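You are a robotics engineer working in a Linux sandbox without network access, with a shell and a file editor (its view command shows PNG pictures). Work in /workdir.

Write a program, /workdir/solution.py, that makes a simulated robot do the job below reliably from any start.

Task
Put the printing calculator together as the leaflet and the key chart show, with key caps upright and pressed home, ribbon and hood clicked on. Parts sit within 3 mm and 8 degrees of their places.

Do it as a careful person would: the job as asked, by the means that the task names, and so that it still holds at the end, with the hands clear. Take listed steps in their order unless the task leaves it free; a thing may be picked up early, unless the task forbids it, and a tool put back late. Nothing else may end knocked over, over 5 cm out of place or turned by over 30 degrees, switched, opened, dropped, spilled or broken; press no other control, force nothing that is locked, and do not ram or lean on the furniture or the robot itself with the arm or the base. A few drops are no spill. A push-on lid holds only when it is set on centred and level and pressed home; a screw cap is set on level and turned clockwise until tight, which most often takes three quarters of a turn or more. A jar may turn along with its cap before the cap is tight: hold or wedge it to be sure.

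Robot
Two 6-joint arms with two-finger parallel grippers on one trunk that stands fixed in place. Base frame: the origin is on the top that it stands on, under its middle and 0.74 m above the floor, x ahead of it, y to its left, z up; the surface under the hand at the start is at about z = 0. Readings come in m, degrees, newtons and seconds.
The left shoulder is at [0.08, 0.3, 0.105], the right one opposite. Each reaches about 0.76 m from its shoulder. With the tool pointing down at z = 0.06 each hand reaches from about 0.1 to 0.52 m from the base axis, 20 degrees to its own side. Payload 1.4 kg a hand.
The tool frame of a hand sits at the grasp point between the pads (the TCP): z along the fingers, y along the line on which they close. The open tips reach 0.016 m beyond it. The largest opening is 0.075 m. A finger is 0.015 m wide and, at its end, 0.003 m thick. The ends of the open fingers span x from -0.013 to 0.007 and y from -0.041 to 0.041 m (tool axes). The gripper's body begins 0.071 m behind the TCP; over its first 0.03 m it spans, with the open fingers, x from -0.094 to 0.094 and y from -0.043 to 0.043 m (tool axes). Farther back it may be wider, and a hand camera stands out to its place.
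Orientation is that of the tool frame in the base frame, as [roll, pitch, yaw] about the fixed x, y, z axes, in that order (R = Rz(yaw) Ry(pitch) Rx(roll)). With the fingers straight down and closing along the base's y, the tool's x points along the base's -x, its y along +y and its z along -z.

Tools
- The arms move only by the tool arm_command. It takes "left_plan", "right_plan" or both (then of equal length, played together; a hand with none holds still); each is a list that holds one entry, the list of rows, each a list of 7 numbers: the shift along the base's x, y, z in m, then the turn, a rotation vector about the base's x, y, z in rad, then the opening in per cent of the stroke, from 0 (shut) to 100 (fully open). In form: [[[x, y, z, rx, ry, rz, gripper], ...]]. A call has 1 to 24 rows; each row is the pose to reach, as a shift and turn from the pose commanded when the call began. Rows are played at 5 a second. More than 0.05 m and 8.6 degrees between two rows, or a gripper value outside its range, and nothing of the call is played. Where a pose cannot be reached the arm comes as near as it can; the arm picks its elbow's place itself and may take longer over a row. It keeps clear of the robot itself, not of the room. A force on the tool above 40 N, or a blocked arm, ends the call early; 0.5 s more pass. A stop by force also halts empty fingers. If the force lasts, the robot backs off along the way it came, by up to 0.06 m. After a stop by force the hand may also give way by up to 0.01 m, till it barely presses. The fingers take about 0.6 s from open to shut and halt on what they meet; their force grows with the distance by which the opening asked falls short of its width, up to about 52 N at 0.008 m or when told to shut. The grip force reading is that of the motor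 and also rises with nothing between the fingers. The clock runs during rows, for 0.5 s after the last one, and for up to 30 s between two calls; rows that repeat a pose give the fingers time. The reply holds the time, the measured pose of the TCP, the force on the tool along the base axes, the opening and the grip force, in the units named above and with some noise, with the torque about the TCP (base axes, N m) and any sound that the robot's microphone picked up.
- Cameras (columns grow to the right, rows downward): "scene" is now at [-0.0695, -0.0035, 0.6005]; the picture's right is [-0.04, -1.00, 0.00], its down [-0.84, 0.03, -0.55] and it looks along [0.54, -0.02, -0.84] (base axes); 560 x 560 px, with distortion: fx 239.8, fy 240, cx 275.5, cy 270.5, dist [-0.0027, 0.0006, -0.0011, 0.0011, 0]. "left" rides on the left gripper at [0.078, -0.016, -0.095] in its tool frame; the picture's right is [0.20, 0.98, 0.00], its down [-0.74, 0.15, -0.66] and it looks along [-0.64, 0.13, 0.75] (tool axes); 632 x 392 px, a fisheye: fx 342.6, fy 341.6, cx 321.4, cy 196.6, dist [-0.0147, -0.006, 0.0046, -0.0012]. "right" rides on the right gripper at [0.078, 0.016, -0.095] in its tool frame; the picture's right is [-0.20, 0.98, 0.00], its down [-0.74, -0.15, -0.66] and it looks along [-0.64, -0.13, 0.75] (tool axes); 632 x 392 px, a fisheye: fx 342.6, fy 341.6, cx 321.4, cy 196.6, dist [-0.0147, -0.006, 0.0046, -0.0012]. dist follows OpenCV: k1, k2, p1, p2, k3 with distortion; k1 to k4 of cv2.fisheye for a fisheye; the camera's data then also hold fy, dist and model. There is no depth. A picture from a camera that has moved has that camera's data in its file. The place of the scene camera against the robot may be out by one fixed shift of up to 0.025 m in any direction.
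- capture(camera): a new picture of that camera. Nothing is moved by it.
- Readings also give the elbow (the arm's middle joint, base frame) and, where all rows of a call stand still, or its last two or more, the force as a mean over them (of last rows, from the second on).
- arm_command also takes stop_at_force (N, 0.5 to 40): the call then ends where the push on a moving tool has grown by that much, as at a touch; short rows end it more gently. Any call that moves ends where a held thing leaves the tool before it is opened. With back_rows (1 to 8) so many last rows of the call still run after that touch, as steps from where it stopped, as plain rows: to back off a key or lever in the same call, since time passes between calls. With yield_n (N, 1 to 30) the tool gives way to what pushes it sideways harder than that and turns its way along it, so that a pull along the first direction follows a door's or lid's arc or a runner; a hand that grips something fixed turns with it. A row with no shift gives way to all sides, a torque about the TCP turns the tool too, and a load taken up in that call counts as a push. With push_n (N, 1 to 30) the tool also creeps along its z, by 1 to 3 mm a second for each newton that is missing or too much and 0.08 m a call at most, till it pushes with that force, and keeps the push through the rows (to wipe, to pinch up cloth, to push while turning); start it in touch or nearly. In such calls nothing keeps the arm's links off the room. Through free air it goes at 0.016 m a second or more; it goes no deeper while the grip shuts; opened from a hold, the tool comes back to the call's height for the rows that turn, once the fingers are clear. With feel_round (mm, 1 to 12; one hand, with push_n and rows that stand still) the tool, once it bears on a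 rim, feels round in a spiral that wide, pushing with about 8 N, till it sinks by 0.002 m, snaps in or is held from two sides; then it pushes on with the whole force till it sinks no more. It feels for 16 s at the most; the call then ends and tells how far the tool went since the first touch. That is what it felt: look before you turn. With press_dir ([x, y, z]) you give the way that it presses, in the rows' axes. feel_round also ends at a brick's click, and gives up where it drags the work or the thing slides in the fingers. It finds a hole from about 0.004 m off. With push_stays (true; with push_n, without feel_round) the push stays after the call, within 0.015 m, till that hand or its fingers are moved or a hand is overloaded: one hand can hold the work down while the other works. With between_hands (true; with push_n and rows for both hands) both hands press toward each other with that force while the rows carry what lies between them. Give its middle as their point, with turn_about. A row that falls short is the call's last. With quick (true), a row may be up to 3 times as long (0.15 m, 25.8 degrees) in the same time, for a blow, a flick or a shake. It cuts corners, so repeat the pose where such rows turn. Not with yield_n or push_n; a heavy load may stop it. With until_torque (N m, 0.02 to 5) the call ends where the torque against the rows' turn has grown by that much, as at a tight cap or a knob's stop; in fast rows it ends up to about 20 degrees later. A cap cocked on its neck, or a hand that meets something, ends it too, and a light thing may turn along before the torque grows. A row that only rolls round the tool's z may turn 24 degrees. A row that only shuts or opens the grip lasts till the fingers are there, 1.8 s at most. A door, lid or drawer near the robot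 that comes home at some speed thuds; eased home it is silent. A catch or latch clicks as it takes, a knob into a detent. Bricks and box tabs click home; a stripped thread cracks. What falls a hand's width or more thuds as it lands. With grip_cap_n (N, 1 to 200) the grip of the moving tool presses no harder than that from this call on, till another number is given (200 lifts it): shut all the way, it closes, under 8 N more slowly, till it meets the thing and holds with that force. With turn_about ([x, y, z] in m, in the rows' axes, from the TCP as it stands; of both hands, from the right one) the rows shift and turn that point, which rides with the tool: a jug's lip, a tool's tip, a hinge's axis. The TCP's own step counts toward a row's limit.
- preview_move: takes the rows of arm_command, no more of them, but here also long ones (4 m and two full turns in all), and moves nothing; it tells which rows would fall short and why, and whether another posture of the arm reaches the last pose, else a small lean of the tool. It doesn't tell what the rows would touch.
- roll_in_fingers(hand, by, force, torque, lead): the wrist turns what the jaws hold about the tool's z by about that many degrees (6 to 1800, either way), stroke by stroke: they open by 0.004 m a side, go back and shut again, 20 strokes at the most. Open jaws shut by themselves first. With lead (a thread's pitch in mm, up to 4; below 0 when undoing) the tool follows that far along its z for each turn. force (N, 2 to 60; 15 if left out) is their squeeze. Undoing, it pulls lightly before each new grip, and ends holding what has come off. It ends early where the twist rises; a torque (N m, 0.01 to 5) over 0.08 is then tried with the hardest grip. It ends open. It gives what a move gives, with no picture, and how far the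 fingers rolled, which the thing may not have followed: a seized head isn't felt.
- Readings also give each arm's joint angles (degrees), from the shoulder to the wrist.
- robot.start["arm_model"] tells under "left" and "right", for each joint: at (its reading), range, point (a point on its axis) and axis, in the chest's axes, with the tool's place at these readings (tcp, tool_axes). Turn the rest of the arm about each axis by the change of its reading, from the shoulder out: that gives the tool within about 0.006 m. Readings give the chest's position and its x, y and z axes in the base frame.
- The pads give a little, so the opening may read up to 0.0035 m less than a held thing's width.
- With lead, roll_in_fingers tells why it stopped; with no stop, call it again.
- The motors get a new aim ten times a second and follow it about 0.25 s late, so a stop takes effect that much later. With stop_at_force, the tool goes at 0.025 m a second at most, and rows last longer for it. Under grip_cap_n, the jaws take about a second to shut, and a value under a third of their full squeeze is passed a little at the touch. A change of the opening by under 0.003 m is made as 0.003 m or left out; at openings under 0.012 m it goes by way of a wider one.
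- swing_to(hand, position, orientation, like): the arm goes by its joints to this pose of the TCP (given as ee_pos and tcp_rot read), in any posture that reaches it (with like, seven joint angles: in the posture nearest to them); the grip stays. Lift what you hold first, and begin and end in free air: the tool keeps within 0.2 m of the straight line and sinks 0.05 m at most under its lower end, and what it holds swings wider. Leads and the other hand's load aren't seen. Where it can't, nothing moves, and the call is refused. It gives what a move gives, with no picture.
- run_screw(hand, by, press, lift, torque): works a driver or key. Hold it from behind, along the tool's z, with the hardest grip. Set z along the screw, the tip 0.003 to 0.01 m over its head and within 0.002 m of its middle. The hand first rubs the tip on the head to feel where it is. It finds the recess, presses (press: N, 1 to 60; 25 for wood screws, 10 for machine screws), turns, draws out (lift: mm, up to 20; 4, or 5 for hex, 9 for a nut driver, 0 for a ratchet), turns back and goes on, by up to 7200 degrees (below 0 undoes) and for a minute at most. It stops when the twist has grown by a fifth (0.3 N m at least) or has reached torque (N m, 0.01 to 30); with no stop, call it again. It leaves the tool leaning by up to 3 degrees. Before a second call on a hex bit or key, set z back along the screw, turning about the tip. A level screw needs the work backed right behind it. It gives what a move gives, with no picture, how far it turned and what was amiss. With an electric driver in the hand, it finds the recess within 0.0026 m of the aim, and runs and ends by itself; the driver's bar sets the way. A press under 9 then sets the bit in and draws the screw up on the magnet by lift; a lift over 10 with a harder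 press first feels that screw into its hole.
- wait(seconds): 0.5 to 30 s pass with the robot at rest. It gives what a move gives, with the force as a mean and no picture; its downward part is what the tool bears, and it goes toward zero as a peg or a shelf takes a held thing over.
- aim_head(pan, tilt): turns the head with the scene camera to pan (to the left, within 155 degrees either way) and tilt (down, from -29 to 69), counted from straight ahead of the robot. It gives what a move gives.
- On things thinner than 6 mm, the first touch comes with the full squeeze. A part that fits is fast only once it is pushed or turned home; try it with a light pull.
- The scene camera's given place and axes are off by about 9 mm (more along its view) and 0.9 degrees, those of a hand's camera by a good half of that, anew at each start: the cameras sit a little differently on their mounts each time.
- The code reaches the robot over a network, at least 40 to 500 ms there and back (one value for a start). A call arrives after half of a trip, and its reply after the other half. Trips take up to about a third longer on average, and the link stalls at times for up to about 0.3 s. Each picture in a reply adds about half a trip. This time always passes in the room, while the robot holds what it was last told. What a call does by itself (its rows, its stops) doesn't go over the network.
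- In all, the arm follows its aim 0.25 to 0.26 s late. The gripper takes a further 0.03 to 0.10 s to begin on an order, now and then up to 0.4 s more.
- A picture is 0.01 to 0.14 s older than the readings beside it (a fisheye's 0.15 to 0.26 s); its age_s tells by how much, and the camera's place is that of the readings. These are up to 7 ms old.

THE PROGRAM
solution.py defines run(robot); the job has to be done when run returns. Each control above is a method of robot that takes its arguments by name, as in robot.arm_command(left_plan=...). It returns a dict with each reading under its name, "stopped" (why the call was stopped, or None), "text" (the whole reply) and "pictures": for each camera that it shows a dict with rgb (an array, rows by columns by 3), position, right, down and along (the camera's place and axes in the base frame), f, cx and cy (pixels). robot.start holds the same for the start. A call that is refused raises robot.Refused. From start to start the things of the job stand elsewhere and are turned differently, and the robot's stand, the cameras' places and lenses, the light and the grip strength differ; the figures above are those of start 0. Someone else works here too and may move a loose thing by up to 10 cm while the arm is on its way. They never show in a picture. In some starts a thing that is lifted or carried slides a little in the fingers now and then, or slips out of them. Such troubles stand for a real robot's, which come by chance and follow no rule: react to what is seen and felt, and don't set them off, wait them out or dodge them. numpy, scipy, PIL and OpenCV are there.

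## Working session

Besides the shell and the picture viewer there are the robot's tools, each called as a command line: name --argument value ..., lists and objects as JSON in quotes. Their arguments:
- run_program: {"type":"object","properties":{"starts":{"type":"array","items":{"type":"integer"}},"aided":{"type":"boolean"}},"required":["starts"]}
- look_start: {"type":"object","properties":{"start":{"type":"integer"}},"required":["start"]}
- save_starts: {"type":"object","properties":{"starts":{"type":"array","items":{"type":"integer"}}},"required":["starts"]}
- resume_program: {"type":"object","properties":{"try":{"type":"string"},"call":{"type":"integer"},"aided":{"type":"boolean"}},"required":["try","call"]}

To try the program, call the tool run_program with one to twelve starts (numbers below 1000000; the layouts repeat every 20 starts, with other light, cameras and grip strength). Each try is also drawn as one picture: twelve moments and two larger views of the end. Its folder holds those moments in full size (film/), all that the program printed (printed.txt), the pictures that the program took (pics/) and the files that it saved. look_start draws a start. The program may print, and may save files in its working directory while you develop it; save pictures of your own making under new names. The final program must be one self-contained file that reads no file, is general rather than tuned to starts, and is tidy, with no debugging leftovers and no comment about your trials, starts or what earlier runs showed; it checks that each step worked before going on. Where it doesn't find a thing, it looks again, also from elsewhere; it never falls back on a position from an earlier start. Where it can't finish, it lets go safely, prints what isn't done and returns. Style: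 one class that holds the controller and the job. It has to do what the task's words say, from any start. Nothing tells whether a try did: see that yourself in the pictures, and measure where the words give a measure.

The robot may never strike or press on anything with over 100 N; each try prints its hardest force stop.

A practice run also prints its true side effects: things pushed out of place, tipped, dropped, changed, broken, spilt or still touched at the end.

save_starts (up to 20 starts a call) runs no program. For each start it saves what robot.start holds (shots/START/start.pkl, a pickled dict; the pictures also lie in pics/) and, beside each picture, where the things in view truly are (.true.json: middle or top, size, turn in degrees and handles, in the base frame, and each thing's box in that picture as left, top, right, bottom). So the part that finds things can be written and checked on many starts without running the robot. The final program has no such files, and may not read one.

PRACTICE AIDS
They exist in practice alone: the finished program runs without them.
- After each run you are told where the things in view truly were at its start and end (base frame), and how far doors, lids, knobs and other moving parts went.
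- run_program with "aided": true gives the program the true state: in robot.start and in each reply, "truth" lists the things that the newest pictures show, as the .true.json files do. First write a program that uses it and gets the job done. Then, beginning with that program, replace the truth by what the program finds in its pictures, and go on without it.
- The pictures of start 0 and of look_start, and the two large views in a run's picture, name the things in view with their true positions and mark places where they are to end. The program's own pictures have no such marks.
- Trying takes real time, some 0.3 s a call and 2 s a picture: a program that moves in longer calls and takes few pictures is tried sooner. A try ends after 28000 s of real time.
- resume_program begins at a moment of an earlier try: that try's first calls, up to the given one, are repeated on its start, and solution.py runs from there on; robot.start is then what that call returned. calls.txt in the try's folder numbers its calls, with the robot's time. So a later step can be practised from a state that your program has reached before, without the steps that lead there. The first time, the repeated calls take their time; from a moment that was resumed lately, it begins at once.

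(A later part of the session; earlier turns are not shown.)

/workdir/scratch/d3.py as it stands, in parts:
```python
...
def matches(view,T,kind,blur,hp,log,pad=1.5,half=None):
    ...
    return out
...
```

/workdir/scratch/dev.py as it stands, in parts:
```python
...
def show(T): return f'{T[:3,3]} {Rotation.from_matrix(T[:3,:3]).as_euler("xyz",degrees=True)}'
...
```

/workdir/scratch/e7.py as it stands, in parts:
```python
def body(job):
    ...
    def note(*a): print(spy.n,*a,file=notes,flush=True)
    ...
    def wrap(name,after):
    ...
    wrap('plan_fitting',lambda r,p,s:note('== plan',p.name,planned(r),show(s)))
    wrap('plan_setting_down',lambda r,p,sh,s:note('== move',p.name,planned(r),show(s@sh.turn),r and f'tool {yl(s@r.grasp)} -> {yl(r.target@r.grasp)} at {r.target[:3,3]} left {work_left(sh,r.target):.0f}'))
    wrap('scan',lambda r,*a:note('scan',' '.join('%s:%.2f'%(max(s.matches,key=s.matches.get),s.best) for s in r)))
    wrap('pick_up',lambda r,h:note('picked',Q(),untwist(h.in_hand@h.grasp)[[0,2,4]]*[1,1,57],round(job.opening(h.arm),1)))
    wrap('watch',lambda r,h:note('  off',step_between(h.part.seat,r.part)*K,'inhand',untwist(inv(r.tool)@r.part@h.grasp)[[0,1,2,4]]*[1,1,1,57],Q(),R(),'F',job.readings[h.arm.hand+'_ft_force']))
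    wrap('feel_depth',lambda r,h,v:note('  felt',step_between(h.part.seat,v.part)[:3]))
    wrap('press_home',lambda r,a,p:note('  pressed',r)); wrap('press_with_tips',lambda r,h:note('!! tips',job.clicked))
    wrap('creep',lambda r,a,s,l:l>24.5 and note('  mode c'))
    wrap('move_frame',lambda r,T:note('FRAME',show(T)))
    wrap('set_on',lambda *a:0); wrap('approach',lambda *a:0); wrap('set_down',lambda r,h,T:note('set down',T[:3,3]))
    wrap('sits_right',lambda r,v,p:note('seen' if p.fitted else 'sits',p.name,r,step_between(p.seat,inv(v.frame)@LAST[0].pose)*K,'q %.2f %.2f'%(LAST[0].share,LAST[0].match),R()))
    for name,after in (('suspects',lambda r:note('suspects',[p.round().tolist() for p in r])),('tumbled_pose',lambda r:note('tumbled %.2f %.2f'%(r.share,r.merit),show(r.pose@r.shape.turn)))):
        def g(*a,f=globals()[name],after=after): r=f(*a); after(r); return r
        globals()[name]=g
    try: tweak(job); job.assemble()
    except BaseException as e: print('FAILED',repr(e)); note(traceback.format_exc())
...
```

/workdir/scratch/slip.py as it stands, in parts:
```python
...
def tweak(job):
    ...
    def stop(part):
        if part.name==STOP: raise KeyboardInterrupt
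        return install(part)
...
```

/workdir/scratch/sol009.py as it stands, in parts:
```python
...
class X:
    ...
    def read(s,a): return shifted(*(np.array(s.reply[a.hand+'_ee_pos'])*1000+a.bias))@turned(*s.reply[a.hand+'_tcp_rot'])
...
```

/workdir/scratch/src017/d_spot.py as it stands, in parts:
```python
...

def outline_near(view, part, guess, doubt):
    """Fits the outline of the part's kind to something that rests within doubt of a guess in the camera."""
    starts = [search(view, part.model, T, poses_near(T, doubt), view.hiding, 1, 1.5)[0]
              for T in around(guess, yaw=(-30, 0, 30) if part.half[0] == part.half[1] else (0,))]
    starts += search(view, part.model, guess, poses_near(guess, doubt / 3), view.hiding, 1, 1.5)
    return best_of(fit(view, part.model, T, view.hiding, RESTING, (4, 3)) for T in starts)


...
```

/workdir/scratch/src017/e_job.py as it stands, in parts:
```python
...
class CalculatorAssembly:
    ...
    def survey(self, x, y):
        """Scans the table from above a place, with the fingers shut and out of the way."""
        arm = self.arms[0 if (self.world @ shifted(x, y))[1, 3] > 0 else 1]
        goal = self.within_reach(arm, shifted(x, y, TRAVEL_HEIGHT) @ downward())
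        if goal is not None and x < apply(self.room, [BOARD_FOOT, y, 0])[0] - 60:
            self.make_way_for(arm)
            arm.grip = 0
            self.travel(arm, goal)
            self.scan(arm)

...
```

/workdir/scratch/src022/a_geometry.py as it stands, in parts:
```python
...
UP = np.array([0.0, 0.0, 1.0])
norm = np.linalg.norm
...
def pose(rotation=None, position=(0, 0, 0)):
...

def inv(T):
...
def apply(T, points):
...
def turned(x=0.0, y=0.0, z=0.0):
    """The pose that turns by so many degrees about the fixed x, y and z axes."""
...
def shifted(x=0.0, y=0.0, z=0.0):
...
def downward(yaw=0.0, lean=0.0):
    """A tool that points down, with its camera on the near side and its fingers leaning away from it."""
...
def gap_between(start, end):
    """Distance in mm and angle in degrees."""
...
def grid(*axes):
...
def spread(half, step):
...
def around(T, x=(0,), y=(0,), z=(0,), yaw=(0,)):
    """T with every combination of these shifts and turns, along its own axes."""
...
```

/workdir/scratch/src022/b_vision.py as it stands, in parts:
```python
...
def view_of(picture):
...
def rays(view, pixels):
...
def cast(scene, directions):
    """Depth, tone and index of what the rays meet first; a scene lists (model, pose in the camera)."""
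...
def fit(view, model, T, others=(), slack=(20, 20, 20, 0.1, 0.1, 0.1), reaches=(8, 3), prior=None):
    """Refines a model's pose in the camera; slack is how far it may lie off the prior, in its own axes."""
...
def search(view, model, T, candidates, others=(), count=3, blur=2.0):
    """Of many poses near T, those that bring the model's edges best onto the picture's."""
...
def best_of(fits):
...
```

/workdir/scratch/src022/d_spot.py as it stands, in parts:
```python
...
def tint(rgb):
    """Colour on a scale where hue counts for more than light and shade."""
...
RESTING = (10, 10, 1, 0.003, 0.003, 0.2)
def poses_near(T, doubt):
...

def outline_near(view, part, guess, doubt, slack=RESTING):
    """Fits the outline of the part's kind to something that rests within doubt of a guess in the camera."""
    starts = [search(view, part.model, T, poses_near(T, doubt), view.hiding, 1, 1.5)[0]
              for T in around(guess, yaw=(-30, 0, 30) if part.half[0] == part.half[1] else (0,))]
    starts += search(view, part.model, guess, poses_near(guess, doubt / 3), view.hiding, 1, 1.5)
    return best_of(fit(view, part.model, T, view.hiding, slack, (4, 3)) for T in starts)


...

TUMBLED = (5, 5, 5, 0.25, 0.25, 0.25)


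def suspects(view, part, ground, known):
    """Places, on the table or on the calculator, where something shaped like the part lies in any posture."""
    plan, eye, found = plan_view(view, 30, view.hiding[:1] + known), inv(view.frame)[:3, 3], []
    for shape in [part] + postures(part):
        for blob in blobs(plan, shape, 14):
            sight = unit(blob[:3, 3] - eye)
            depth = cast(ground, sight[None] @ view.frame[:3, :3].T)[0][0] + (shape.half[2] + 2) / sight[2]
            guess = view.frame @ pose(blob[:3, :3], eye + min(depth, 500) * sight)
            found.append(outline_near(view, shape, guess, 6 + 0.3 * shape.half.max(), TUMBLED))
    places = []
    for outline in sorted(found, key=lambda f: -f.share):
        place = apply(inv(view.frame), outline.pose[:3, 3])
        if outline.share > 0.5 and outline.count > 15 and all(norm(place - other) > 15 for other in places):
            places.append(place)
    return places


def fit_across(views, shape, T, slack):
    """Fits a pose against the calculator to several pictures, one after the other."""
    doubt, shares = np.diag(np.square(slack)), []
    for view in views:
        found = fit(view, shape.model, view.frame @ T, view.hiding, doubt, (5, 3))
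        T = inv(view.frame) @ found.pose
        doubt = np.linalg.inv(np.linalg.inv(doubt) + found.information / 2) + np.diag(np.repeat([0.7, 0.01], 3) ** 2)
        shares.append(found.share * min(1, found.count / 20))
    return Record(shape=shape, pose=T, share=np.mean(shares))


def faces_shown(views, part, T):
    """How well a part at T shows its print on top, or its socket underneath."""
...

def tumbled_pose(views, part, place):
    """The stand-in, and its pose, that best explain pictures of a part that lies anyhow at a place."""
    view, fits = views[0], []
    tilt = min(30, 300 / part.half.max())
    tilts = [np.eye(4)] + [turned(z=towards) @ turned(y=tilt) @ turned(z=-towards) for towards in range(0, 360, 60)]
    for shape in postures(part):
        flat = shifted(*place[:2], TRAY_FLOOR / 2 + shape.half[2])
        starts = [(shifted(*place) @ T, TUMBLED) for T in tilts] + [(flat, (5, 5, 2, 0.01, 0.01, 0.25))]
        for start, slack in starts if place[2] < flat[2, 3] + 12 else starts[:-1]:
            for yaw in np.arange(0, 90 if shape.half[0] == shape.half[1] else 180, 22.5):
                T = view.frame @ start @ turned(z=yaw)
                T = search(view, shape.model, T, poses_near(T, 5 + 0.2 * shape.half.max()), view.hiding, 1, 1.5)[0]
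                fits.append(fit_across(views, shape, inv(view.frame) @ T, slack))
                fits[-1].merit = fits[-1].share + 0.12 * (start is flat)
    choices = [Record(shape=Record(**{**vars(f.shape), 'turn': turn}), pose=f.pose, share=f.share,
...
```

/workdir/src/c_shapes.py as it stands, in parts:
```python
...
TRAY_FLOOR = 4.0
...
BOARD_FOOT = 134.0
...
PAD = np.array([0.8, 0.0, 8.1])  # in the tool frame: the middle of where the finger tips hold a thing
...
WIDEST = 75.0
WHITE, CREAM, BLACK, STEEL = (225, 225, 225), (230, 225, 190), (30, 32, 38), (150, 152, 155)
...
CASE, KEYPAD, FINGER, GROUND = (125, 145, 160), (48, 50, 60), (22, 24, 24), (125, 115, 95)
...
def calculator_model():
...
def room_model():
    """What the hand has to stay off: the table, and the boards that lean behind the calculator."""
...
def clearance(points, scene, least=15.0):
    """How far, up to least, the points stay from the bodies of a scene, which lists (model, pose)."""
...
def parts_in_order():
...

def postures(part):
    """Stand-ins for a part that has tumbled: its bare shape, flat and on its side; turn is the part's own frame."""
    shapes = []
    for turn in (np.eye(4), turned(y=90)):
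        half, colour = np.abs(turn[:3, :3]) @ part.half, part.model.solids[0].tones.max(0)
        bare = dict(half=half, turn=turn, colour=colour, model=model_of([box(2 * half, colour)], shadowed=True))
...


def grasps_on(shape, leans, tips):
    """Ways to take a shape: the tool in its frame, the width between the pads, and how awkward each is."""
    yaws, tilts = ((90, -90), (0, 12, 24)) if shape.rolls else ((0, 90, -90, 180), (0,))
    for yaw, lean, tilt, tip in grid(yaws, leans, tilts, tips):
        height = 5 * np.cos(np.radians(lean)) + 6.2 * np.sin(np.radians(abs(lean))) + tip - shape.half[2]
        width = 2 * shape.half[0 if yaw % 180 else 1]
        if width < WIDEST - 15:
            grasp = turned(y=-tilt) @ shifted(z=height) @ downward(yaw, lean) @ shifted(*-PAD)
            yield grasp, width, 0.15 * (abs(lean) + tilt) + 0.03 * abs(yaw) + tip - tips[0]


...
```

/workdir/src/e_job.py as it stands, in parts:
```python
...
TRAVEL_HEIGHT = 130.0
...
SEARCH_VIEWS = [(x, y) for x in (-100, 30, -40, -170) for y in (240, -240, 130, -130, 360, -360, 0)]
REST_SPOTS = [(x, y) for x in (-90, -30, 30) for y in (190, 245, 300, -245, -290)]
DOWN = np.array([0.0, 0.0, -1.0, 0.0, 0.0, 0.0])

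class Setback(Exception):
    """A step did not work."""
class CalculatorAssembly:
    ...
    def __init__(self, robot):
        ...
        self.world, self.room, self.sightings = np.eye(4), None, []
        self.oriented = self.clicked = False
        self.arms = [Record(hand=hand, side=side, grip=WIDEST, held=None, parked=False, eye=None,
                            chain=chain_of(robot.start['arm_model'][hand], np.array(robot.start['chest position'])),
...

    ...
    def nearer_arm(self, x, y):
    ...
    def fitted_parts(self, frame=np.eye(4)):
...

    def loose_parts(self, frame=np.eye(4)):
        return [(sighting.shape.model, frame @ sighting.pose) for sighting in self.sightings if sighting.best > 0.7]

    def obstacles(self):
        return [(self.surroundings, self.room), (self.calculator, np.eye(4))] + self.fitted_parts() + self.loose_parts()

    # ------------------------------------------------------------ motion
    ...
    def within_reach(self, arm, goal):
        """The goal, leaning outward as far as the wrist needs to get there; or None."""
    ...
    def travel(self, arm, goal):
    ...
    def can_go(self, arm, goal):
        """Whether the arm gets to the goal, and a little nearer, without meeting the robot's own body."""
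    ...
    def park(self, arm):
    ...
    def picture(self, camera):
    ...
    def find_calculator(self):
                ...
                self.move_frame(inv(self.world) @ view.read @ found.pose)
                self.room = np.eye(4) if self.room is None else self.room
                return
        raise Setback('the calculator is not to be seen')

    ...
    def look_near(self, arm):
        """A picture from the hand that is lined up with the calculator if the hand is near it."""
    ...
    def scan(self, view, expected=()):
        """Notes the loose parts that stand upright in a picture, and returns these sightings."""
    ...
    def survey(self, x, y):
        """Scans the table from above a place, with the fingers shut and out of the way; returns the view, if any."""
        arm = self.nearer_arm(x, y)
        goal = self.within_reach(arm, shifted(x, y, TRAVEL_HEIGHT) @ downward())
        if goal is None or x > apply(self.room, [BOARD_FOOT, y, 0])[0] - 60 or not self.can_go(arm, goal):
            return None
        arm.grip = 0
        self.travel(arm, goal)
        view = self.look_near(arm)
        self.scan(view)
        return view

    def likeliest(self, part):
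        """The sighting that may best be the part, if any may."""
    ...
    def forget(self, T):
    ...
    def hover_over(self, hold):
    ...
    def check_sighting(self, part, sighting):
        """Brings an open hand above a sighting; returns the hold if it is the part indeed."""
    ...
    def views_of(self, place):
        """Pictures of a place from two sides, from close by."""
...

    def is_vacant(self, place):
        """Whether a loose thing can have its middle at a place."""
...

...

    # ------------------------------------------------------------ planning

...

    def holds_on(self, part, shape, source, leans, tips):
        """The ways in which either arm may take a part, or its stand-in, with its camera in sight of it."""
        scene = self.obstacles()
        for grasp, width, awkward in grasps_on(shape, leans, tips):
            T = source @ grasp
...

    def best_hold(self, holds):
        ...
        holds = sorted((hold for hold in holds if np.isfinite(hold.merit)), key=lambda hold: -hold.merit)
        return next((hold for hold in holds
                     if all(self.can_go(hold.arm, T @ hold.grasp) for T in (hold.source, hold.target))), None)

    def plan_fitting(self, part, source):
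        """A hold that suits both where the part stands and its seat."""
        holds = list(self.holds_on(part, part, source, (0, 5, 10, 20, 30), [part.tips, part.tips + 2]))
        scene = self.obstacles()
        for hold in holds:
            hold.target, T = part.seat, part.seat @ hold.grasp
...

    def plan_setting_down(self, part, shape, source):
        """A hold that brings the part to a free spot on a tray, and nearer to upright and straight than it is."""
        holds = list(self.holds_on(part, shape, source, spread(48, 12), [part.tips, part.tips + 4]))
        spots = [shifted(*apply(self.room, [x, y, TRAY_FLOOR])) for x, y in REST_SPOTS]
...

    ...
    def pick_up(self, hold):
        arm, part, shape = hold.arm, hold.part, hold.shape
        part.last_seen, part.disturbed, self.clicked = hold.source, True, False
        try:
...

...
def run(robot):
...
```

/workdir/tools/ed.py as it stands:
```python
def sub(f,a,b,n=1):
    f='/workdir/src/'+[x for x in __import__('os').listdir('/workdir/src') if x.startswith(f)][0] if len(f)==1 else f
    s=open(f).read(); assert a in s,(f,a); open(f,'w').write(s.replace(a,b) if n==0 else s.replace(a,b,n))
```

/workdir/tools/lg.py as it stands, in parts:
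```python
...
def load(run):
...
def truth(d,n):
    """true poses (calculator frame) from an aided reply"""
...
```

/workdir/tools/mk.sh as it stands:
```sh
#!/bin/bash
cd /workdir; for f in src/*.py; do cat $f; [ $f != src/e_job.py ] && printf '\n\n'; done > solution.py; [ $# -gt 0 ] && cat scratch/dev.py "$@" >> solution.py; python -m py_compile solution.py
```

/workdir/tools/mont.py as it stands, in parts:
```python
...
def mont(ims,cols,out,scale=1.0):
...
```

```bash
cd /workdir && python - <<'E'
import sys,re; sys.path.insert(0,'tools')
from ed import sub
s=open('src/d_spot.py').read()
a=s.index('def suspects('); b=s.index('def fit_across(')
s=s[:a]+'''def novelties(view, earlier, part):
    """Lines of sight to things of the part's size and colour that none of the earlier views shows there."""
    now, colour = tint(view.rgb), tint(body_colour(part)) - tint(GROUND)
    change = np.min([norm(cv2.GaussianBlur(now - tint(old.rgb), (0, 0), 0.8), axis=2) for old in earlier], 0)
    score = np.clip(2.5 * change - 0.4, 0, 1) * np.clip((now - tint(GROUND)) @ colour / (colour @ colour), 0, 1)
    size = np.sqrt(part.half[0] * part.half[1]) * view.focal[0] / norm(view.frame[:3, 3])
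    score = cv2.GaussianBlur(score, (0, 0), 0.7 * size)
    peaks = (score == cv2.dilate(score, np.ones((round(size) * 2 + 1,) * 2))) & (score > 0.15)
    return rays(view, np.argwhere(peaks)[:, ::-1]) @ view.frame[:3, :3]


def resting_places(eye, sight, part, scene):
    """The points of a line of sight, from far to near, at which the part's middle may rest on things of the scene."""
    depth = cast([(model, shifted(*-eye) @ T) for model, T in scene], sight[None])[0][0]
    line = eye + np.outer(min(depth, 2000) - np.arange(0, 120, 2), sight)
    free = np.array([clearance(point[None], scene, 50) for point in line])
    least, middling, _ = np.sort(part.half)
    far, near = (np.argmax(free >= radius) for radius in (least, middling + 8))
    return np.linspace(line[far], line[max(far, near)], 2 + max(0, near - far) // 7)


'''+s[b:]
a=s.index('def tumbled_pose(')
s=s[:a]+'''def tumbled_pose(views, part, places):
    """The stand-in, and its pose, that best explain pictures of a part that lies anyhow near one of the places."""
    view, fits = views[0], []
    slant = min(30, 300 / part.half.max())
    tilts = ([turned(x=angle) for angle in spread(42, 21)] if part.rolls else
             [np.eye(4)] + [turned(slant * np.cos(a), slant * np.sin(a)) for a in np.radians(np.arange(0, 360, 60))])
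    for shape in postures(part):
        starts = [(place, tilt, False) for place in places for tilt in tilts]
        if places[0][2] < shape.half[2] + 14:
            starts.append(((*places[0][:2], TRAY_FLOOR / 2 + shape.half[2]), np.eye(4), True))
        for place, tilt, flat in starts:
            for yaw in np.arange(-90, 0 if shape.half[0] == shape.half[1] else 90, 22.5):
                T = view.frame @ shifted(*place) @ turned(z=yaw) @ tilt
                T = search(view, shape.model, T, poses_near(T, 5 + 0.3 * shape.half.max()), view.hiding, 1, 1.5)[0]
                found = fit_across(views, shape, inv(view.frame) @ T, LYING if flat else TUMBLED)
                fits.append(Record(**vars(found), flat=flat, merit=found.share + 0.12 * flat))
    choices = [Record(**{**vars(f), 'shape': Record(**{**vars(f.shape), 'turn': turn}),
                         'merit': f.merit + 0.4 * faces_shown(views, part, f.pose @ turn)})
               for f in sorted(fits, key=lambda f: -f.merit)[:10]
               for turn in (f.shape.turn, f.shape.turn @ turned(y=180))]
    return max(choices, key=lambda choice: choice.merit)
'''
s=s.replace("TUMBLED = (5, 5, 5, 0.25, 0.25, 0.25)\n","TUMBLED = (5, 5, 5, 0.25, 0.25, 0.25)\nLYING = (5, 5, 2, 0.01, 0.01, 0.25)\n")
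s=s.replace('''def outline_near(view, part, guess, doubt, slack=RESTING):''','''def outline_near(view, part, guess, doubt):''').replace("view.hiding, slack, (4, 3)) for T in starts)","view.hiding, RESTING, (4, 3)) for T in starts)")
open('src/d_spot.py','w').write(s)

sub('c','''def postures(part):''','''def body_colour(part):
    return part.model.solids[0].tones.max(0)


def postures(part):''')
sub('c','''np.abs(turn[:3, :3]) @ part.half, part.model.solids[0].tones.max(0)''','''np.abs(turn[:3, :3]) @ part.half, body_colour(part)''')
sub('c','''def grasps_on(shape, leans, tips):
    """Ways to take a shape: the tool in its frame, the width between the pads, and how awkward each is."""
    yaws, tilts = ((90, -90), (0, 12, 24)) if shape.rolls else ((0, 90, -90, 180), (0,))
    for yaw, lean, tilt, tip in grid(yaws, leans, tilts, tips):
        height = 5 * np.cos(np.radians(lean)) + 6.2 * np.sin(np.radians(abs(lean))) + tip - shape.half[2]
        width = 2 * shape.half[0 if yaw % 180 else 1]
        if width < WIDEST - 15:
            grasp = turned(y=-tilt) @ shifted(z=height) @ downward(yaw, lean) @ shifted(*-PAD)
            yield grasp, width, 0.15 * (abs(lean) + tilt) + 0.03 * abs(yaw) + tip - tips[0]
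''','''def grasps_on(shape, yaws, leans, tips):
    """Ways to take a shape: the tool in its frame, the width between the pads, and how awkward each is.

    A roll may be taken from any side round its axis, or by its ends, above the spindle.
    """
    for yaw, lean, tip in grid(yaws, leans, tips):
        by_ends = shape.rolls and yaw % 180 == 0
        height = 5 * np.cos(np.radians(lean)) + 6.2 * np.sin(np.radians(abs(lean))) + tip + 20 * by_ends - shape.half[2]
        width = 2 * shape.half[0 if yaw % 180 else 1]
        for tilt in spread(24 * (shape.rolls and not by_ends), 12) if width < WIDEST - 15 else ():
            grasp = turned(y=tilt) @ shifted(z=height) @ downward(yaw, lean) @ shifted(*-PAD)
            yield grasp, width, 0.15 * (abs(lean) + abs(tilt)) + 0.03 * abs(yaw) + tip - tips[0] + 6 * by_ends
''')

sub('e','''DOWN = np.array(''','''QUARTERS = (0, 90, -90, 180)
DOWN = np.array(''')
sub('e','''        self.oriented = self.clicked = False
''','''        self.scene_frame, self.scene_views = None, []
        self.oriented = self.clicked = False
''')
sub('e','''                self.room = np.eye(4) if self.room is None else self.room
''','''                self.room = np.eye(4) if self.room is None else self.room
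                self.scene_frame, self.scene_views = found.pose, self.scene_views or [view]
''')
sub('e','''    def obstacles(self):
        return [(self.surroundings, self.room), (self.calculator, np.eye(4))] + self.fitted_parts() + self.loose_parts()
''','''    def fixed_things(self):
        return [(self.surroundings, self.room), (self.calculator, np.eye(4))] + self.fitted_parts()

    def obstacles(self):
        return self.fixed_things() + [(seen.shape.model, seen.pose) for seen in self.sightings if seen.best > 0.7]
''')
sub('e','''    def loose_parts(self, frame=np.eye(4)):
        return [(sighting.shape.model, frame @ sighting.pose) for sighting in self.sightings if sighting.best > 0.7]

''','')
sub('e','''        """Scans the table from above a place, with the fingers shut and out of the way; returns the view, if any."""
        arm = self.nearer_arm(x, y)
        goal = self.within_reach(arm, shifted(x, y, TRAVEL_HEIGHT) @ downward())
        if goal is None or x > apply(self.room, [BOARD_FOOT, y, 0])[0] - 60 or not self.can_go(arm, goal):
            return None
        arm.grip = 0
        self.travel(arm, goal)
        view = self.look_near(arm)
        self.scan(view)
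        return view
''','''        """Scans the table from above a place, with the fingers shut and out of the way."""
        arm = self.nearer_arm(x, y)
        goal = self.within_reach(arm, shifted(x, y, TRAVEL_HEIGHT) @ downward())
        if goal is not None and x < apply(self.room, [BOARD_FOOT, y, 0])[0] - 60 and self.can_go(arm, goal):
            arm.grip = 0
            self.travel(arm, goal)
            self.scan(self.look_near(arm))
''')
s=open('src/e_job.py').read()
a=s.index('    def is_vacant('); b=s.index('    # ------------------------------------------------------------ planning')
s=s[:a]+'''    def suspects(self, part):
        """Runs of places where the part may have got to: what is new to the scene camera, and where it last was."""
        for arm in self.arms:
            self.park(arm)
        view, scene, last = self.picture('scene'), self.fixed_things(), part.last_seen[:3, 3]
        view.frame = self.scene_frame
        runs = [resting_places(inv(view.frame)[:3, 3], sight, part, scene)
                for sight in novelties(view, self.scene_views, part)]
        runs = sorted((run for run in runs if norm(run[0] - last) < 300), key=lambda run: norm(run[0] - last))
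        return runs[:4] + [resting_places(last + 100 * UP, -UP, part, scene)]

    def check_suspect(self, part, places):
        """Takes a close look at something that may be the part, tumbled; returns a hold to set it down better."""
        views = self.views_of(places.mean(0) + (part.half.max() - 8) * UP)
        found = tumbled_pose(views, part, places) if len(views) > 1 else None
        if found is None or found.share < 0.62 or clearance(found.pose[None, :3, 3], self.fixed_things()) < 2.5:
            return None
        for view in views:
            for seen in self.scan(view, [Record(pose=found.pose, shape=part)]):
                standing = found.flat or seen.matches.get(part.name, [0])[0] < seen.best
                if standing and seen.best > 0.7 and gap_between(seen.pose, found.pose)[0] < 8:
                    return None
        self.forget(found.pose)
        hold = self.plan_setting_down(part, found.shape, found.pose)
        if hold:
            self.hover_over(hold)
        return hold

    def follow_sightings(self, part):
        for _ in range(3):
            sighting = self.likeliest(part)
            yield sighting and self.check_sighting(part, sighting)

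    def search_for(self, part):
        """Looks for the part ever more widely, and yields what each look comes to: a hold, or None."""
        if not part.disturbed:
            yield from self.follow_sightings(part)
        for places in self.suspects(part) if part.last_seen is not None else ():
            yield self.check_suspect(part, places)
            yield from self.follow_sightings(part)
        for place in sorted(SEARCH_VIEWS, key=lambda place: part.last_seen is not None
                            and norm(part.last_seen[:2, 3] - place)):
            self.survey(*place)
            yield from self.follow_sightings(part)

    def approach(self, part):
        """Finds the part, wherever and however it lies, and returns a hold with the open hand above it."""
        for hold in filter(None, self.search_for(part)):
            return hold
        part.searches, self.oriented = part.searches + 1, False
        raise Setback(f'{part.name} is not to be found within reach')

'''+s[b:]
open('src/e_job.py','w').write(s)
sub('e','def holds_on(self, part, shape, source, leans, tips):','def holds_on(self, part, shape, source, yaws, leans, tips):')
sub('e','grasps_on(shape, leans, tips)','grasps_on(shape, yaws, leans, tips)')
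sub('e','''        holds = list(self.holds_on(part, part, source, (0, 5, 10, 20, 30), [part.tips, part.tips + 2]))
        scene = self.obstacles()
''','''        yaws, scene = (90, -90) if part.rolls else QUARTERS, self.obstacles()
        holds = list(self.holds_on(part, part, source, yaws, (0, 5, 10, 20, 30), [part.tips, part.tips + 2]))
''')
sub('e','self.holds_on(part, shape, source, spread(48, 12)','self.holds_on(part, shape, source, QUARTERS, spread(48, 12)')
sub('e','''        return next((hold for hold in holds
''','''        return next((hold for hold in holds[:60]
''')
sub('e','''        part.last_seen, part.disturbed, self.clicked =''','''        if not part.disturbed:
            self.scene_views[1:] = [self.picture('scene')]
        part.last_seen, part.disturbed, self.clicked =''')
sub('scratch/e7.py','''('suspects',lambda r:note('suspects',[p.round().tolist() for p in r])),('tumbled_pose',lambda r:note('tumbled %.2f %.2f'%(r.share,r.merit),show(r.pose@r.shape.turn)))):''',
'''('tumbled_pose',lambda r:note('tumbled %.2f %.2f %d'%(r.share,r.merit,r.flat),show(r.pose@r.shape.turn))),):''')
sub('scratch/e7.py','''    wrap('move_frame',''','''    wrap('suspects',lambda r,p:note('suspects',[(x[0].round().tolist(),x[-1].round().tolist(),len(x)) for x in r]))
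    wrap('move_frame',''')
E
tools/mk.sh scratch/e7.py scratch/slip.py
cat > scratch/q8.py <<'E'
import sys; sys.path.insert(0,'/workdir/tools')
from lg import *
import time
P={p.name:p for p in parts_in_order()}; C=calculator_model(); Rm=room_model()
for r in ['022_start110','023_start0','023_start2','023_start4']:
    d=load(r); S=[(n,view_of(rep['pictures']['scene'])) for n,name,k,rep in d['log'] if name=='capture' and k['camera']=='scene']
    view=S[0][1]; ahead=inv(view.read)@shifted(350)
    starts=[T for yaw in spread(30,6) for T in search(view,C,ahead@turned(z=yaw),around(ahead,spread(150,6),spread(240,6),yaw=[yaw]),count=2,blur=1.5)]
    f=best_of(fit(view,C,T,[],(40,40,15,.004,.004,.1),(5,3)) for T in starts)
    now=S[1][1]; now.frame=f.pose; scene=[(Rm,np.eye(4)),(C,np.eye(4)),(P['hood'].model,P['hood'].seat)]
    print(r,truth(d,S[1][0])['roll'][:3,3]); t=time.time()
    for name in ('roll','7'):
      for s in novelties(now,[view],P[name]):
        x=resting_places(inv(f.pose)[:3,3],s,P[name],scene); print('   ',name,x[0].round(),x[-1].round(),len(x))
    print(time.time()-t)
E
python scratch/q8.py
```

```text
022_start110 [ 107. -119.   35.]
    roll [ 202. -655.  168.] [ 195. -649.  172.] 2
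    roll [ 118. -126.   25.] [ 110. -124.   33.] 2
    roll [ 97. 575.  25.] [ 90. 568.  32.] 2
    roll [16. 17. 99.] [ 10.  17. 106.] 2
    roll [  42. -469.   24.] [  34. -461.   33.] 3
    roll [   9. -192.   24.] [   1. -189.   33.] 2
    roll [  1. 643.  24.] [ -6. 633.  33.] 3
    roll [ -23. -275.   25.] [ -28. -271.   33.] 2
    roll [ -57. -381.   24.] [ -62. -375.   33.] 2
    roll [-180.  547.   25.] [-183.  541.   32.] 2
    roll [-229.  491.   25.] [-232.  485.   33.] 2
    7 [ 222. -666.  168.] [ 213. -657.  174.] 3
    7 [ 210. -652.  147.] [ 202. -645.  152.] 2
    7 [ 191. -648.  114.] [ 184. -640.  120.] 2
    7 [ 182. -609.  100.] [ 175. -601.  105.] 2
    7 [ 169. -546.   76.] [ 161. -539.   83.] 2
    7 [ 165. -509.   67.] [ 156. -501.   74.] 3
    7 [ 161. -471.   60.] [ 153. -465.   67.] 2
    7 [161. 614.  62.] [153. 607.  68.] 2
    7 [ 153. -583.   49.] [ 146. -576.   56.] 2
    7 [ 146. -138.   37.] [ 139. -136.   43.] 2
    7 [ 141. -546.   29.] [ 134. -539.   36.] 2
    7 [141. -94.  27.] [100. -85.  68.] 6
    7 [141. 588.  28.] [134. 581.  35.] 2
    7 [ 137. -508.   22.] [ 130. -501.   29.] 2
    7 [ 127. -128.    7.] [ 118. -125.   17.] 3
    7 [124. 597.   7.] [115. 588.  17.] 3
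    7 [45.  8. 81.] [35.  8. 91.] 3
    7 [ 111. -490.    7.] [ 102. -482.   17.] 3
    7 [33. 43. 81.] [23. 42. 92.] 3
    7 [ 29. -43.  81.] [ 20. -42.  92.] 3
    7 [  91. -235.    7.] [  83. -230.   17.] 3
    7 [  88. -194.    7.] [  79. -191.   17.] 3
    7 [  88. -281.    7.] [  79. -276.   17.] 3
    7 [ 89. 583.   7.] [ 80. 574.  17.] 3
    7 [  59. -482.    8.] [  51. -474.   17.] 3
    7 [  50. -281.    7.] [  42. -276.   17.] 3
    7 [  47. -224.    7.] [  39. -219.   18.] 3
    7 [ 4. 40. 58.] [-8. 40. 73.] 3
    7 [  18. -183.    8.] [  11. -180.   17.] 2
    7 [  18. -221.    8.] [  11. -217.   17.] 2
    7 [ 17. 665.   7.] [  9. 654.  17.] 3
    7 [  11. -450.    7.] [   3. -441.   17.] 3
    7 [  -9. -154.    8.] [ -16. -151.   17.] 2
    7 [ -16. -290.    7.] [ -23. -285.   18.] 3
    7 [-20. 604.   8.] [-26. 595.  17.] 3
    7 [ -45. -391.    7.] [ -52. -384.   17.] 3
    7 [-110. -609.    8.] [-114. -600.   17.] 3
    7 [-113.  644.    8.] [-118.  635.   17.] 3
    7 [-133.  602.    7.] [-139.  591.   17.] 3
    7 [-172.  562.    7.] [-176.  553.   17.] 3
    7 [-184.  445.    8.] [-188.  439.   17.] 2
    7 [-202.  420.    8.] [-206.  414.   17.] 2
    7 [-207. -483.    7.] [-210. -475.   17.] 3
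    7 [-203.  583.    7.] [-207.  574.   17.] 3
    7 [-225.  496.    8.] [-228.  489.   17.] 2
    7 [-248.  410.    8.] [-251.  404.   18.] 2
    7 [-261.  570.    7.] [-264.  561.   17.] 3
    7 [-268.  524.    7.] [-270.  515.   18.] 3
    7 [-277.  478.    8.] [-280.  471.   17.] 2
2.0196759700775146
023_start0 [ 108. -106.   31.]
    roll [ 256. -724.  262.] [ 250. -717.  266.] 2
    roll [246. 756. 245.] [240. 749. 248.] 2
    roll [ 201. -662.  166.] [ 194. -655.  171.] 2
    roll [181. 824. 132.] [175. 815. 137.] 2
    roll [ 133. -544.   46.] [ 127. -539.   52.] 2
    roll [  517. -1522.  -330.] [  517. -1522.  -330.] 2
    roll [ 117. -110.   25.] [  63. -101.   83.] 7
    roll [104. 553.  25.] [ 98. 546.  32.] 2
    roll [ 18. -12.  98.] [ 10. -12. 107.] 2
    roll [  57. -523.   24.] [  49. -515.   33.] 3
    roll [  3. 638.  25.] [ -2. 630.  32.] 2
    roll [   2. -196.   25.] [  -3. -193.   33.] 2
    roll [ -21. -283.   25.] [ -27. -279.   32.] 2
    roll [ -43. -436.   24.] [ -49. -429.   33.] 2
    roll [-61. 382.  25.] [-66. 377.  32.] 2
    roll [-246.  457.   25.] [-248.  451.   33.] 2
    7 [ 274. -741.  259.] [ 265. -731.  263.] 3
    7 [262. 764. 236.] [253. 754. 241.] 3
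    7 [ 263. -716.  240.] [ 254. -706.  245.] 3
    7 [ 260. -806.  234.] [ 252. -796.  238.] 3
    7 [ 246. -787.  210.] [ 238. -777.  215.] 3
    7 [239. 725. 197.] [230. 715. 202.] 3
    7 [236. 802. 191.] [227. 791. 197.] 3
    7 [ 220. -675.  166.] [ 213. -667.  171.] 2
    7 [207. 799. 141.] [198. 787. 148.] 3
    7 [ 205. -807.  137.] [ 197. -797.  143.] 3
    7 [194. 847. 118.] [186. 835. 125.] 3
    7 [ 186. -618.  106.] [ 178. -611.  112.] 2
    7 [ 173. -861.   81.] [ 164. -850.   88.] 3
    7 [ 169. -609.   77.] [ 162. -602.   83.] 2
    7 [161. 599.  62.] [154. 592.  68.] 2
    7 [154. 545.  51.] [147. 538.  58.] 2
    7 [ 154. -571.   52.] [ 147. -565.   58.] 2
    7 [ 149. -120.   42.] [ 142. -119.   49.] 2
    7 [  525. -1521.  -323.] [  525. -1521.  -323.] 2
    7 [ 140. -539.   26.] [ 133. -533.   33.] 2
    7 [ 136. -564.   20.] [ 130. -557.   27.] 2
    7 [ 131. -103.   10.] [ 124. -102.   17.] 2
    7 [ 132. -666.   12.] [ 125. -657.   20.] 3
    7 [  509. -1493.  -383.] [  509. -1493.  -383.] 2
    7 [ 44. -12.  81.] [ 35. -12.  92.] 3
    7 [32. 42. 81.] [24. 41. 90.] 2
    7 [ 33. -43.  81.] [ 25. -43.  90.] 2
    7 [ 82. 555.   7.] [ 73. 545.  17.] 3
    7 [  91. -198.    7.] [  82. -195.   18.] 3
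    7 [  93. -288.    7.] [  84. -284.   17.] 3
    7 [ 21. -12.  81.] [ 14. -12.  91.] 2
    7 [  87. -828.    7.] [  79. -815.   17.] 3
    7 [  70. -525.    8.] [  63. -517.   17.] 3
    7 [  50. -224.    8.] [  43. -221.   17.] 2
    7 [ 4. 19. 58.] [-10.  18.  75.] 3
    7 [ 4. -3. 58.] [-9. -4. 75.] 3
    7 [  5. -35.  58.] [ -4. -35.  69.] 3
    7 [  43. -764.    7.] [  35. -751.   17.] 3
    7 [ 20. 670.   7.] [ 12. 658.  18.] 3
    7 [  11. -198.    8.] [   4. -195.   17.] 2
    7 [ -3. 618.   7.] [-10. 608.  17.] 3
    7 [  -7. -459.    7.] [ -14. -452.   17.] 3
    7 [ -13. -299.    8.] [ -19. -295.   17.] 2
    7 [ -25. -173.    7.] [ -32. -170.   18.] 3
    7 [ -25. -211.    8.] [ -32. -208.   18.] 2
    7 [-40. 395.   7.] [-46. 388.  17.] 3
    7 [ -36. -435.    7.] [ -42. -428.   17.] 3
    7 [-97. 638.   8.] [-102.  627.   18.] 3
    7 [ -89. -444.    7.] [ -95. -436.   18.] 3
    7 [-115. -587.    7.] [-121. -576.   18.] 3
    7 [-157.  549.    7.] [-161.  539.   17.] 3
    7 [-143. -528.    7.] [-148. -519.   17.] 3
    7 [-164. -477.    7.] [-168. -469.   18.] 3
    7 [-193.  444.    8.] [-196.  437.   17.] 2
    7 [-195.  419.    8.] [-199.  412.   17.] 2
    7 [-198. -384.    8.] [-202. -378.   18.] 2
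    7 [-240.  474.    7.] [-244.  466.   18.] 3
    7 [-243.  463.    8.] [-246.  456.   17.] 2
    7 [-252.  421.    8.] [-255.  414.   17.] 2
    7 [-243. -614.    7.] [-246. -604.   17.] 3
    7 [-243. -656.    7.] [-246. -645.   17.] 3
    7 [-266.  372.    7.] [-269.  365.   18.] 3
    7 [-281.  576.    7.] [-283.  566.   17.] 3
    7 [-283.  535.    7.] [-285.  526.   17.] 3
    7 [-286.  636.    7.] [-289.  624.   17.] 3
2.648869752883911
023_start2 [107.   -4.   94.5]
    roll [ 95.   7. 106.] [ 80.   7. 121.] 3
    roll [138. 505.  59.] [132. 499.  65.] 2
    roll [18. 23. 99.] [ 12.  22. 107.] 2
    roll [  2. 371.  25.] [ -3. 366.  32.] 2
    7 [ 204. -637.  136.] [ 195. -628.  143.] 3
    7 [174. 501.  83.] [166. 494.  91.] 3
    7 [158. 502.  58.] [151. 496.  66.] 2
    7 [154.   2.  51.] [147.   2.  58.] 2
    7 [108. -32.  91.] [ 94. -31. 106.] 3
    7 [139. 517.  25.] [133. 510.  33.] 2
    7 [30. 43. 82.] [22. 42. 91.] 2
    7 [ 28. -42.  82.] [ 21. -41.  91.] 2
    7 [  84. -193.    8.] [  77. -190.   17.] 2
    7 [ 89. 650.   7.] [ 81. 639.  17.] 3
    7 [  47. -209.    8.] [  40. -206.   17.] 2
    7 [  13. -170.    8.] [   6. -167.   18.] 2
    7 [ 16. 380.   7.] [  9. 374.  18.] 3
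    7 [ -14. -289.    8.] [ -20. -284.   17.] 2
    7 [-77. 548.   7.] [-82. 539.  17.] 3
    7 [-102.  469.    7.] [-107.  461.   18.] 3
    7 [-119.  433.    8.] [-123.  426.   17.] 2
    7 [-124.  417.    8.] [-128.  410.   17.] 2
    7 [-172. -457.    8.] [-175. -450.   17.] 2
    7 [-197. -371.    7.] [-201. -363.   18.] 3
    7 [-191.  547.    7.] [-194.  538.   17.] 3
    7 [-195.  524.    7.] [-198.  515.   18.] 3
1.0320947170257568
023_start4 [102.  -4.  95.]
    roll [ 214. -751.  189.] [ 208. -744.  193.] 2
    roll [208. 727. 177.] [201. 718. 182.] 2
    roll [ 161. -807.   95.] [ 155. -798.  100.] 2
    roll [121.   7.  75.] [ 72.   5. 122.] 6
    roll [18. 15. 99.] [ 11.  15. 107.] 2
    roll [ 21. 618.  25.] [ 15. 609.  33.] 3
    roll [-149. -512.   25.] [-152. -505.   32.] 2
    7 [ 233. -766.  186.] [ 224. -756.  191.] 3
    7 [222. 743. 168.] [214. 734. 173.] 3
    7 [ 210. -789.  147.] [ 202. -779.  152.] 3
    7 [ 176. -825.   86.] [ 167. -813.   93.] 3
    7 [ 157. -772.   54.] [ 150. -762.   60.] 3
    7 [151.  10.  46.] [128.  10.  68.] 4
    7 [ 151. -760.   43.] [ 144. -750.   50.] 3
    7 [119. 549.   7.] [110. 539.  17.] 3
    7 [34. 42. 81.] [24. 41. 92.] 3
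    7 [ 30. -44.  81.] [ 23. -43.  90.] 2
    7 [  80. -190.    7.] [  71. -186.   18.] 3
    7 [  43. -207.    8.] [  36. -204.   17.] 2
    7 [  43. -225.    8.] [  36. -221.   17.] 2
    7 [ 31. 645.   7.] [ 24. 634.  17.] 3
    7 [ 14. 594.   7.] [  6. 584.  17.] 3
    7 [  11. -169.    8.] [   4. -166.   17.] 2
    7 [   7. -202.    8.] [   1. -199.   17.] 2
    7 [ -16. -289.    8.] [ -22. -284.   17.] 2
    7 [ -26. -205.    8.] [ -32. -202.   18.] 2
    7 [-143. -522.    7.] [-148. -513.   17.] 3
    7 [-158.  483.    7.] [-162.  475.   17.] 3
    7 [-167. -570.    7.] [-171. -559.   18.] 3
    7 [-171.  451.    7.] [-175.  443.   18.] 3
    7 [-182. -404.    8.] [-186. -397.   17.] 2
    7 [-191.  379.    8.] [-194.  372.   17.] 2
    7 [-230. -439.    8.] [-233. -432.   17.] 2
    7 [-249.  610.    7.] [-252.  599.   17.] 3
    7 [-250. -369.    7.] [-253. -362.   18.] 3
    7 [-250. -393.    8.] [-253. -386.   18.] 2
    7 [-254.  554.    7.] [-256.  544.   17.] 3
1.306692123413086
```

```bash
cd /workdir && cat > scratch/q9.py <<'E'
import sys; sys.path.insert(0,'/workdir/tools')
from lg import *
ims=[]
for r in ['022_start110','023_start0','023_start2','023_start4']:
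    d=load(r); S=[(n,view_of(rep['pictures']['scene'])) for n,name,k,rep in d['log'] if name=='capture' and k['camera']=='scene']
    now=tint(S[1][1].rgb); colour=tint(WHITE)-tint(GROUND); lev=(now-tint(GROUND))@colour/(colour@colour)
    c=(slice(150,350),slice(110,450))
    ims.append(cv2.applyColorMap(cv2.resize(np.clip(lev[c]*170,0,255).astype('u1'),None,fx=1.8,fy=1.8),cv2.COLORMAP_JET))
    print(r,np.percentile(lev[200:330,140:420],[5,25,50,75,95,99]))
mont(ims,2,'scratch/o.png')
E
python scratch/q9.py
```

```text
022_start110 [-0.39  0.2   0.36  0.61  0.99  1.11]
023_start0 [-0.11  0.38  0.52  0.75  1.11  1.15]
023_start2 [-0.52 -0.03  0.15  0.43  0.96  1.03]
023_start4 [-0.52  0.    0.16  0.44  0.91  1.03]
```

View /workdir/scratch/o.png

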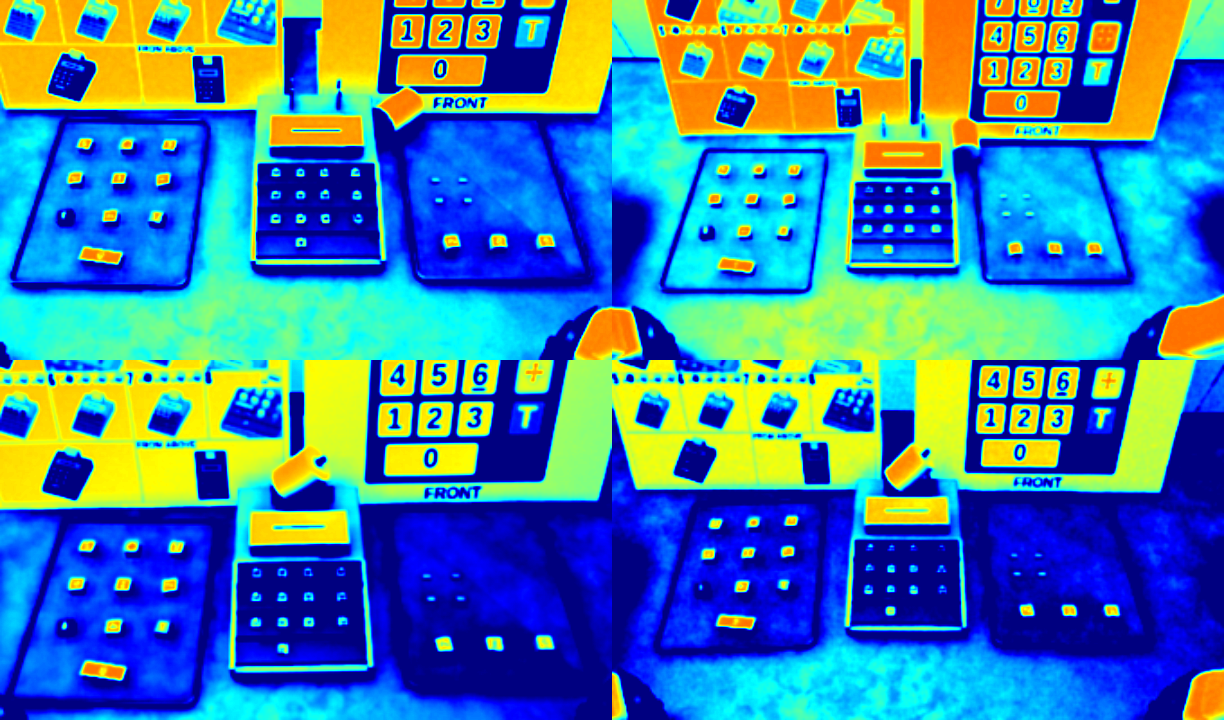

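```bash
cd /workdir && python - <<'E'
import sys,re; sys.path.insert(0,'tools')
from ed import sub
s=open('src/d_spot.py').read()
a=s.index('def novelties('); b=s.index('def resting_places(')
s=s[:a]+'''def novelties(view, earlier, part):
    """Scores and lines of sight of things with the part's size and colour that no earlier view shows there."""
    now = tint(view.rgb)
    ground = np.median(now, (0, 1))
    colour = tint(body_colour(part)) - ground
    likeness = np.clip(1.5 * (now - ground) @ colour / (colour @ colour) - 0.3, 0, 1)
    change = np.min([norm(cv2.GaussianBlur(now - tint(old.rgb), (0, 0), 0.8), axis=2) for old in earlier], 0)
    size = np.sqrt(part.half[0] * part.half[1]) * view.focal[0] / norm(view.frame[:3, 3])
    score = cv2.GaussianBlur(likeness * np.clip(3 * change - 0.4, 0, 1), (0, 0), 0.7 * size)
    peaks = (score == cv2.dilate(score, np.ones((round(1.5 * size) * 2 + 1,) * 2))) & (score > 0.1)
    return zip(score[peaks], rays(view, np.argwhere(peaks)[:, ::-1]) @ view.frame[:3, :3])


'''+s[b:]
open('src/d_spot.py','w').write(s)
sub('e','''        runs = [resting_places(inv(view.frame)[:3, 3], sight, part, scene)
                for sight in novelties(view, self.scene_views, part)]
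        runs = sorted((run for run in runs if norm(run[0] - last) < 300), key=lambda run: norm(run[0] - last))
        return runs[:4] + [resting_places(last + 100 * UP, -UP, part, scene)]
''','''        found = [(score, resting_places(inv(view.frame)[:3, 3], sight, part, scene))
                 for score, sight in novelties(view, self.scene_views, part)]
        found.sort(key=lambda new: norm(new[1][0] - last) / 400 - new[0])
        nearby = [places for _, places in found if norm(places[0] - last) < 300]
        return nearby[:4] + [resting_places(last + 100 * UP, -UP, part, scene)]
''')
sub('scratch/q8.py','''      for s in novelties(now,[view],P[name]):''','''      for q,s in novelties(now,[view],P[name]):''')
sub('scratch/q8.py',"print('   ',name,x[0]","abs(x[0][1])<400 and print('   ',name,round(q,2),x[0]")
E
tools/mk.sh scratch/e7.py scratch/slip.py; python scratch/q8.py
```

```text
022_start110 [ 107. -119.   35.]
    roll 0.38 [ 121. -127.   26.] [ 114. -125.   33.] 2
    roll 0.71 [16. 20. 99.] [ 10.  20. 106.] 2
    7 0.61 [ 146. -138.   37.] [ 139. -136.   43.] 2
    7 0.91 [ 127. -128.    7.] [ 118. -125.   17.] 3
    7 0.99 [33. 45. 81.] [23. 44. 92.] 3
    7 1.0 [ 29. -43.  81.] [ 20. -42.  92.] 3
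0.6671841144561768
023_start0 [ 108. -106.   31.]
    roll 0.74 [ 18. -20.  98.] [ 10. -20. 107.] 2
    7 0.29 [ 148. -120.   39.] [ 141. -119.   46.] 2
    7 0.82 [ 133. -106.   13.] [ 126. -105.   20.] 2
    7 0.93 [ 48. -11.  81.] [ 38. -12.  92.] 3
    7 1.0 [32. 42. 81.] [24. 41. 90.] 2
    7 1.0 [ 33. -46.  81.] [ 25. -45.  90.] 2
    7 0.11 [-201. -383.    8.] [-204. -377.   18.] 2
    7 0.28 [-263.  371.    7.] [-266.  363.   18.] 3
1.37064528465271
023_start2 [107.   -4.   94.5]
    roll 0.54 [ 95.   7. 106.] [ 80.   7. 121.] 3
    roll 0.71 [18. 23. 99.] [ 12.  22. 107.] 2
    7 0.98 [154.   2.  51.] [147.   2.  58.] 2
    7 0.44 [108. -32.  91.] [ 94. -31. 106.] 3
    7 1.0 [ 31. -42.  82.] [ 24. -41.  91.] 2
    7 1.0 [30. 43. 82.] [22. 42. 91.] 2
    7 0.11 [ -25. -167.    7.] [ -31. -164.   17.] 2
    7 0.23 [-197. -369.    7.] [-201. -361.   18.] 3
    7 0.14 [-191.  371.    7.] [-195.  363.   18.] 3
0.5601949691772461
023_start4 [102.  -4.  95.]
    roll 0.61 [121.   7.  75.] [ 72.   5. 122.] 6
    roll 0.71 [18. 18. 99.] [ 11.  17. 107.] 2
    7 1.0 [151.   7.  46.] [128.   7.  68.] 4
    7 1.0 [34. 42. 81.] [24. 41. 92.] 3
    7 1.0 [ 34. -44.  81.] [ 25. -43.  92.] 3
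    7 0.43 [-185. -398.    8.] [-189. -392.   17.] 2
    7 0.36 [-193.  378.    8.] [-197.  372.   17.] 2
    7 0.12 [-248. -366.    7.] [-251. -359.   17.] 2
    7 0.27 [-250. -393.    8.] [-253. -386.   18.] 2
0.8738164901733398
```

```bash
cd /workdir && python - <<'E'
import sys; sys.path.insert(0,'tools')
from ed import sub
sub('scratch/slip.py',"if part.name==STOP: raise","if part.name==STOP or part.searches: raise")
E
tools/mk.sh scratch/e7.py scratch/slip.py
```

```text
(no output)
```

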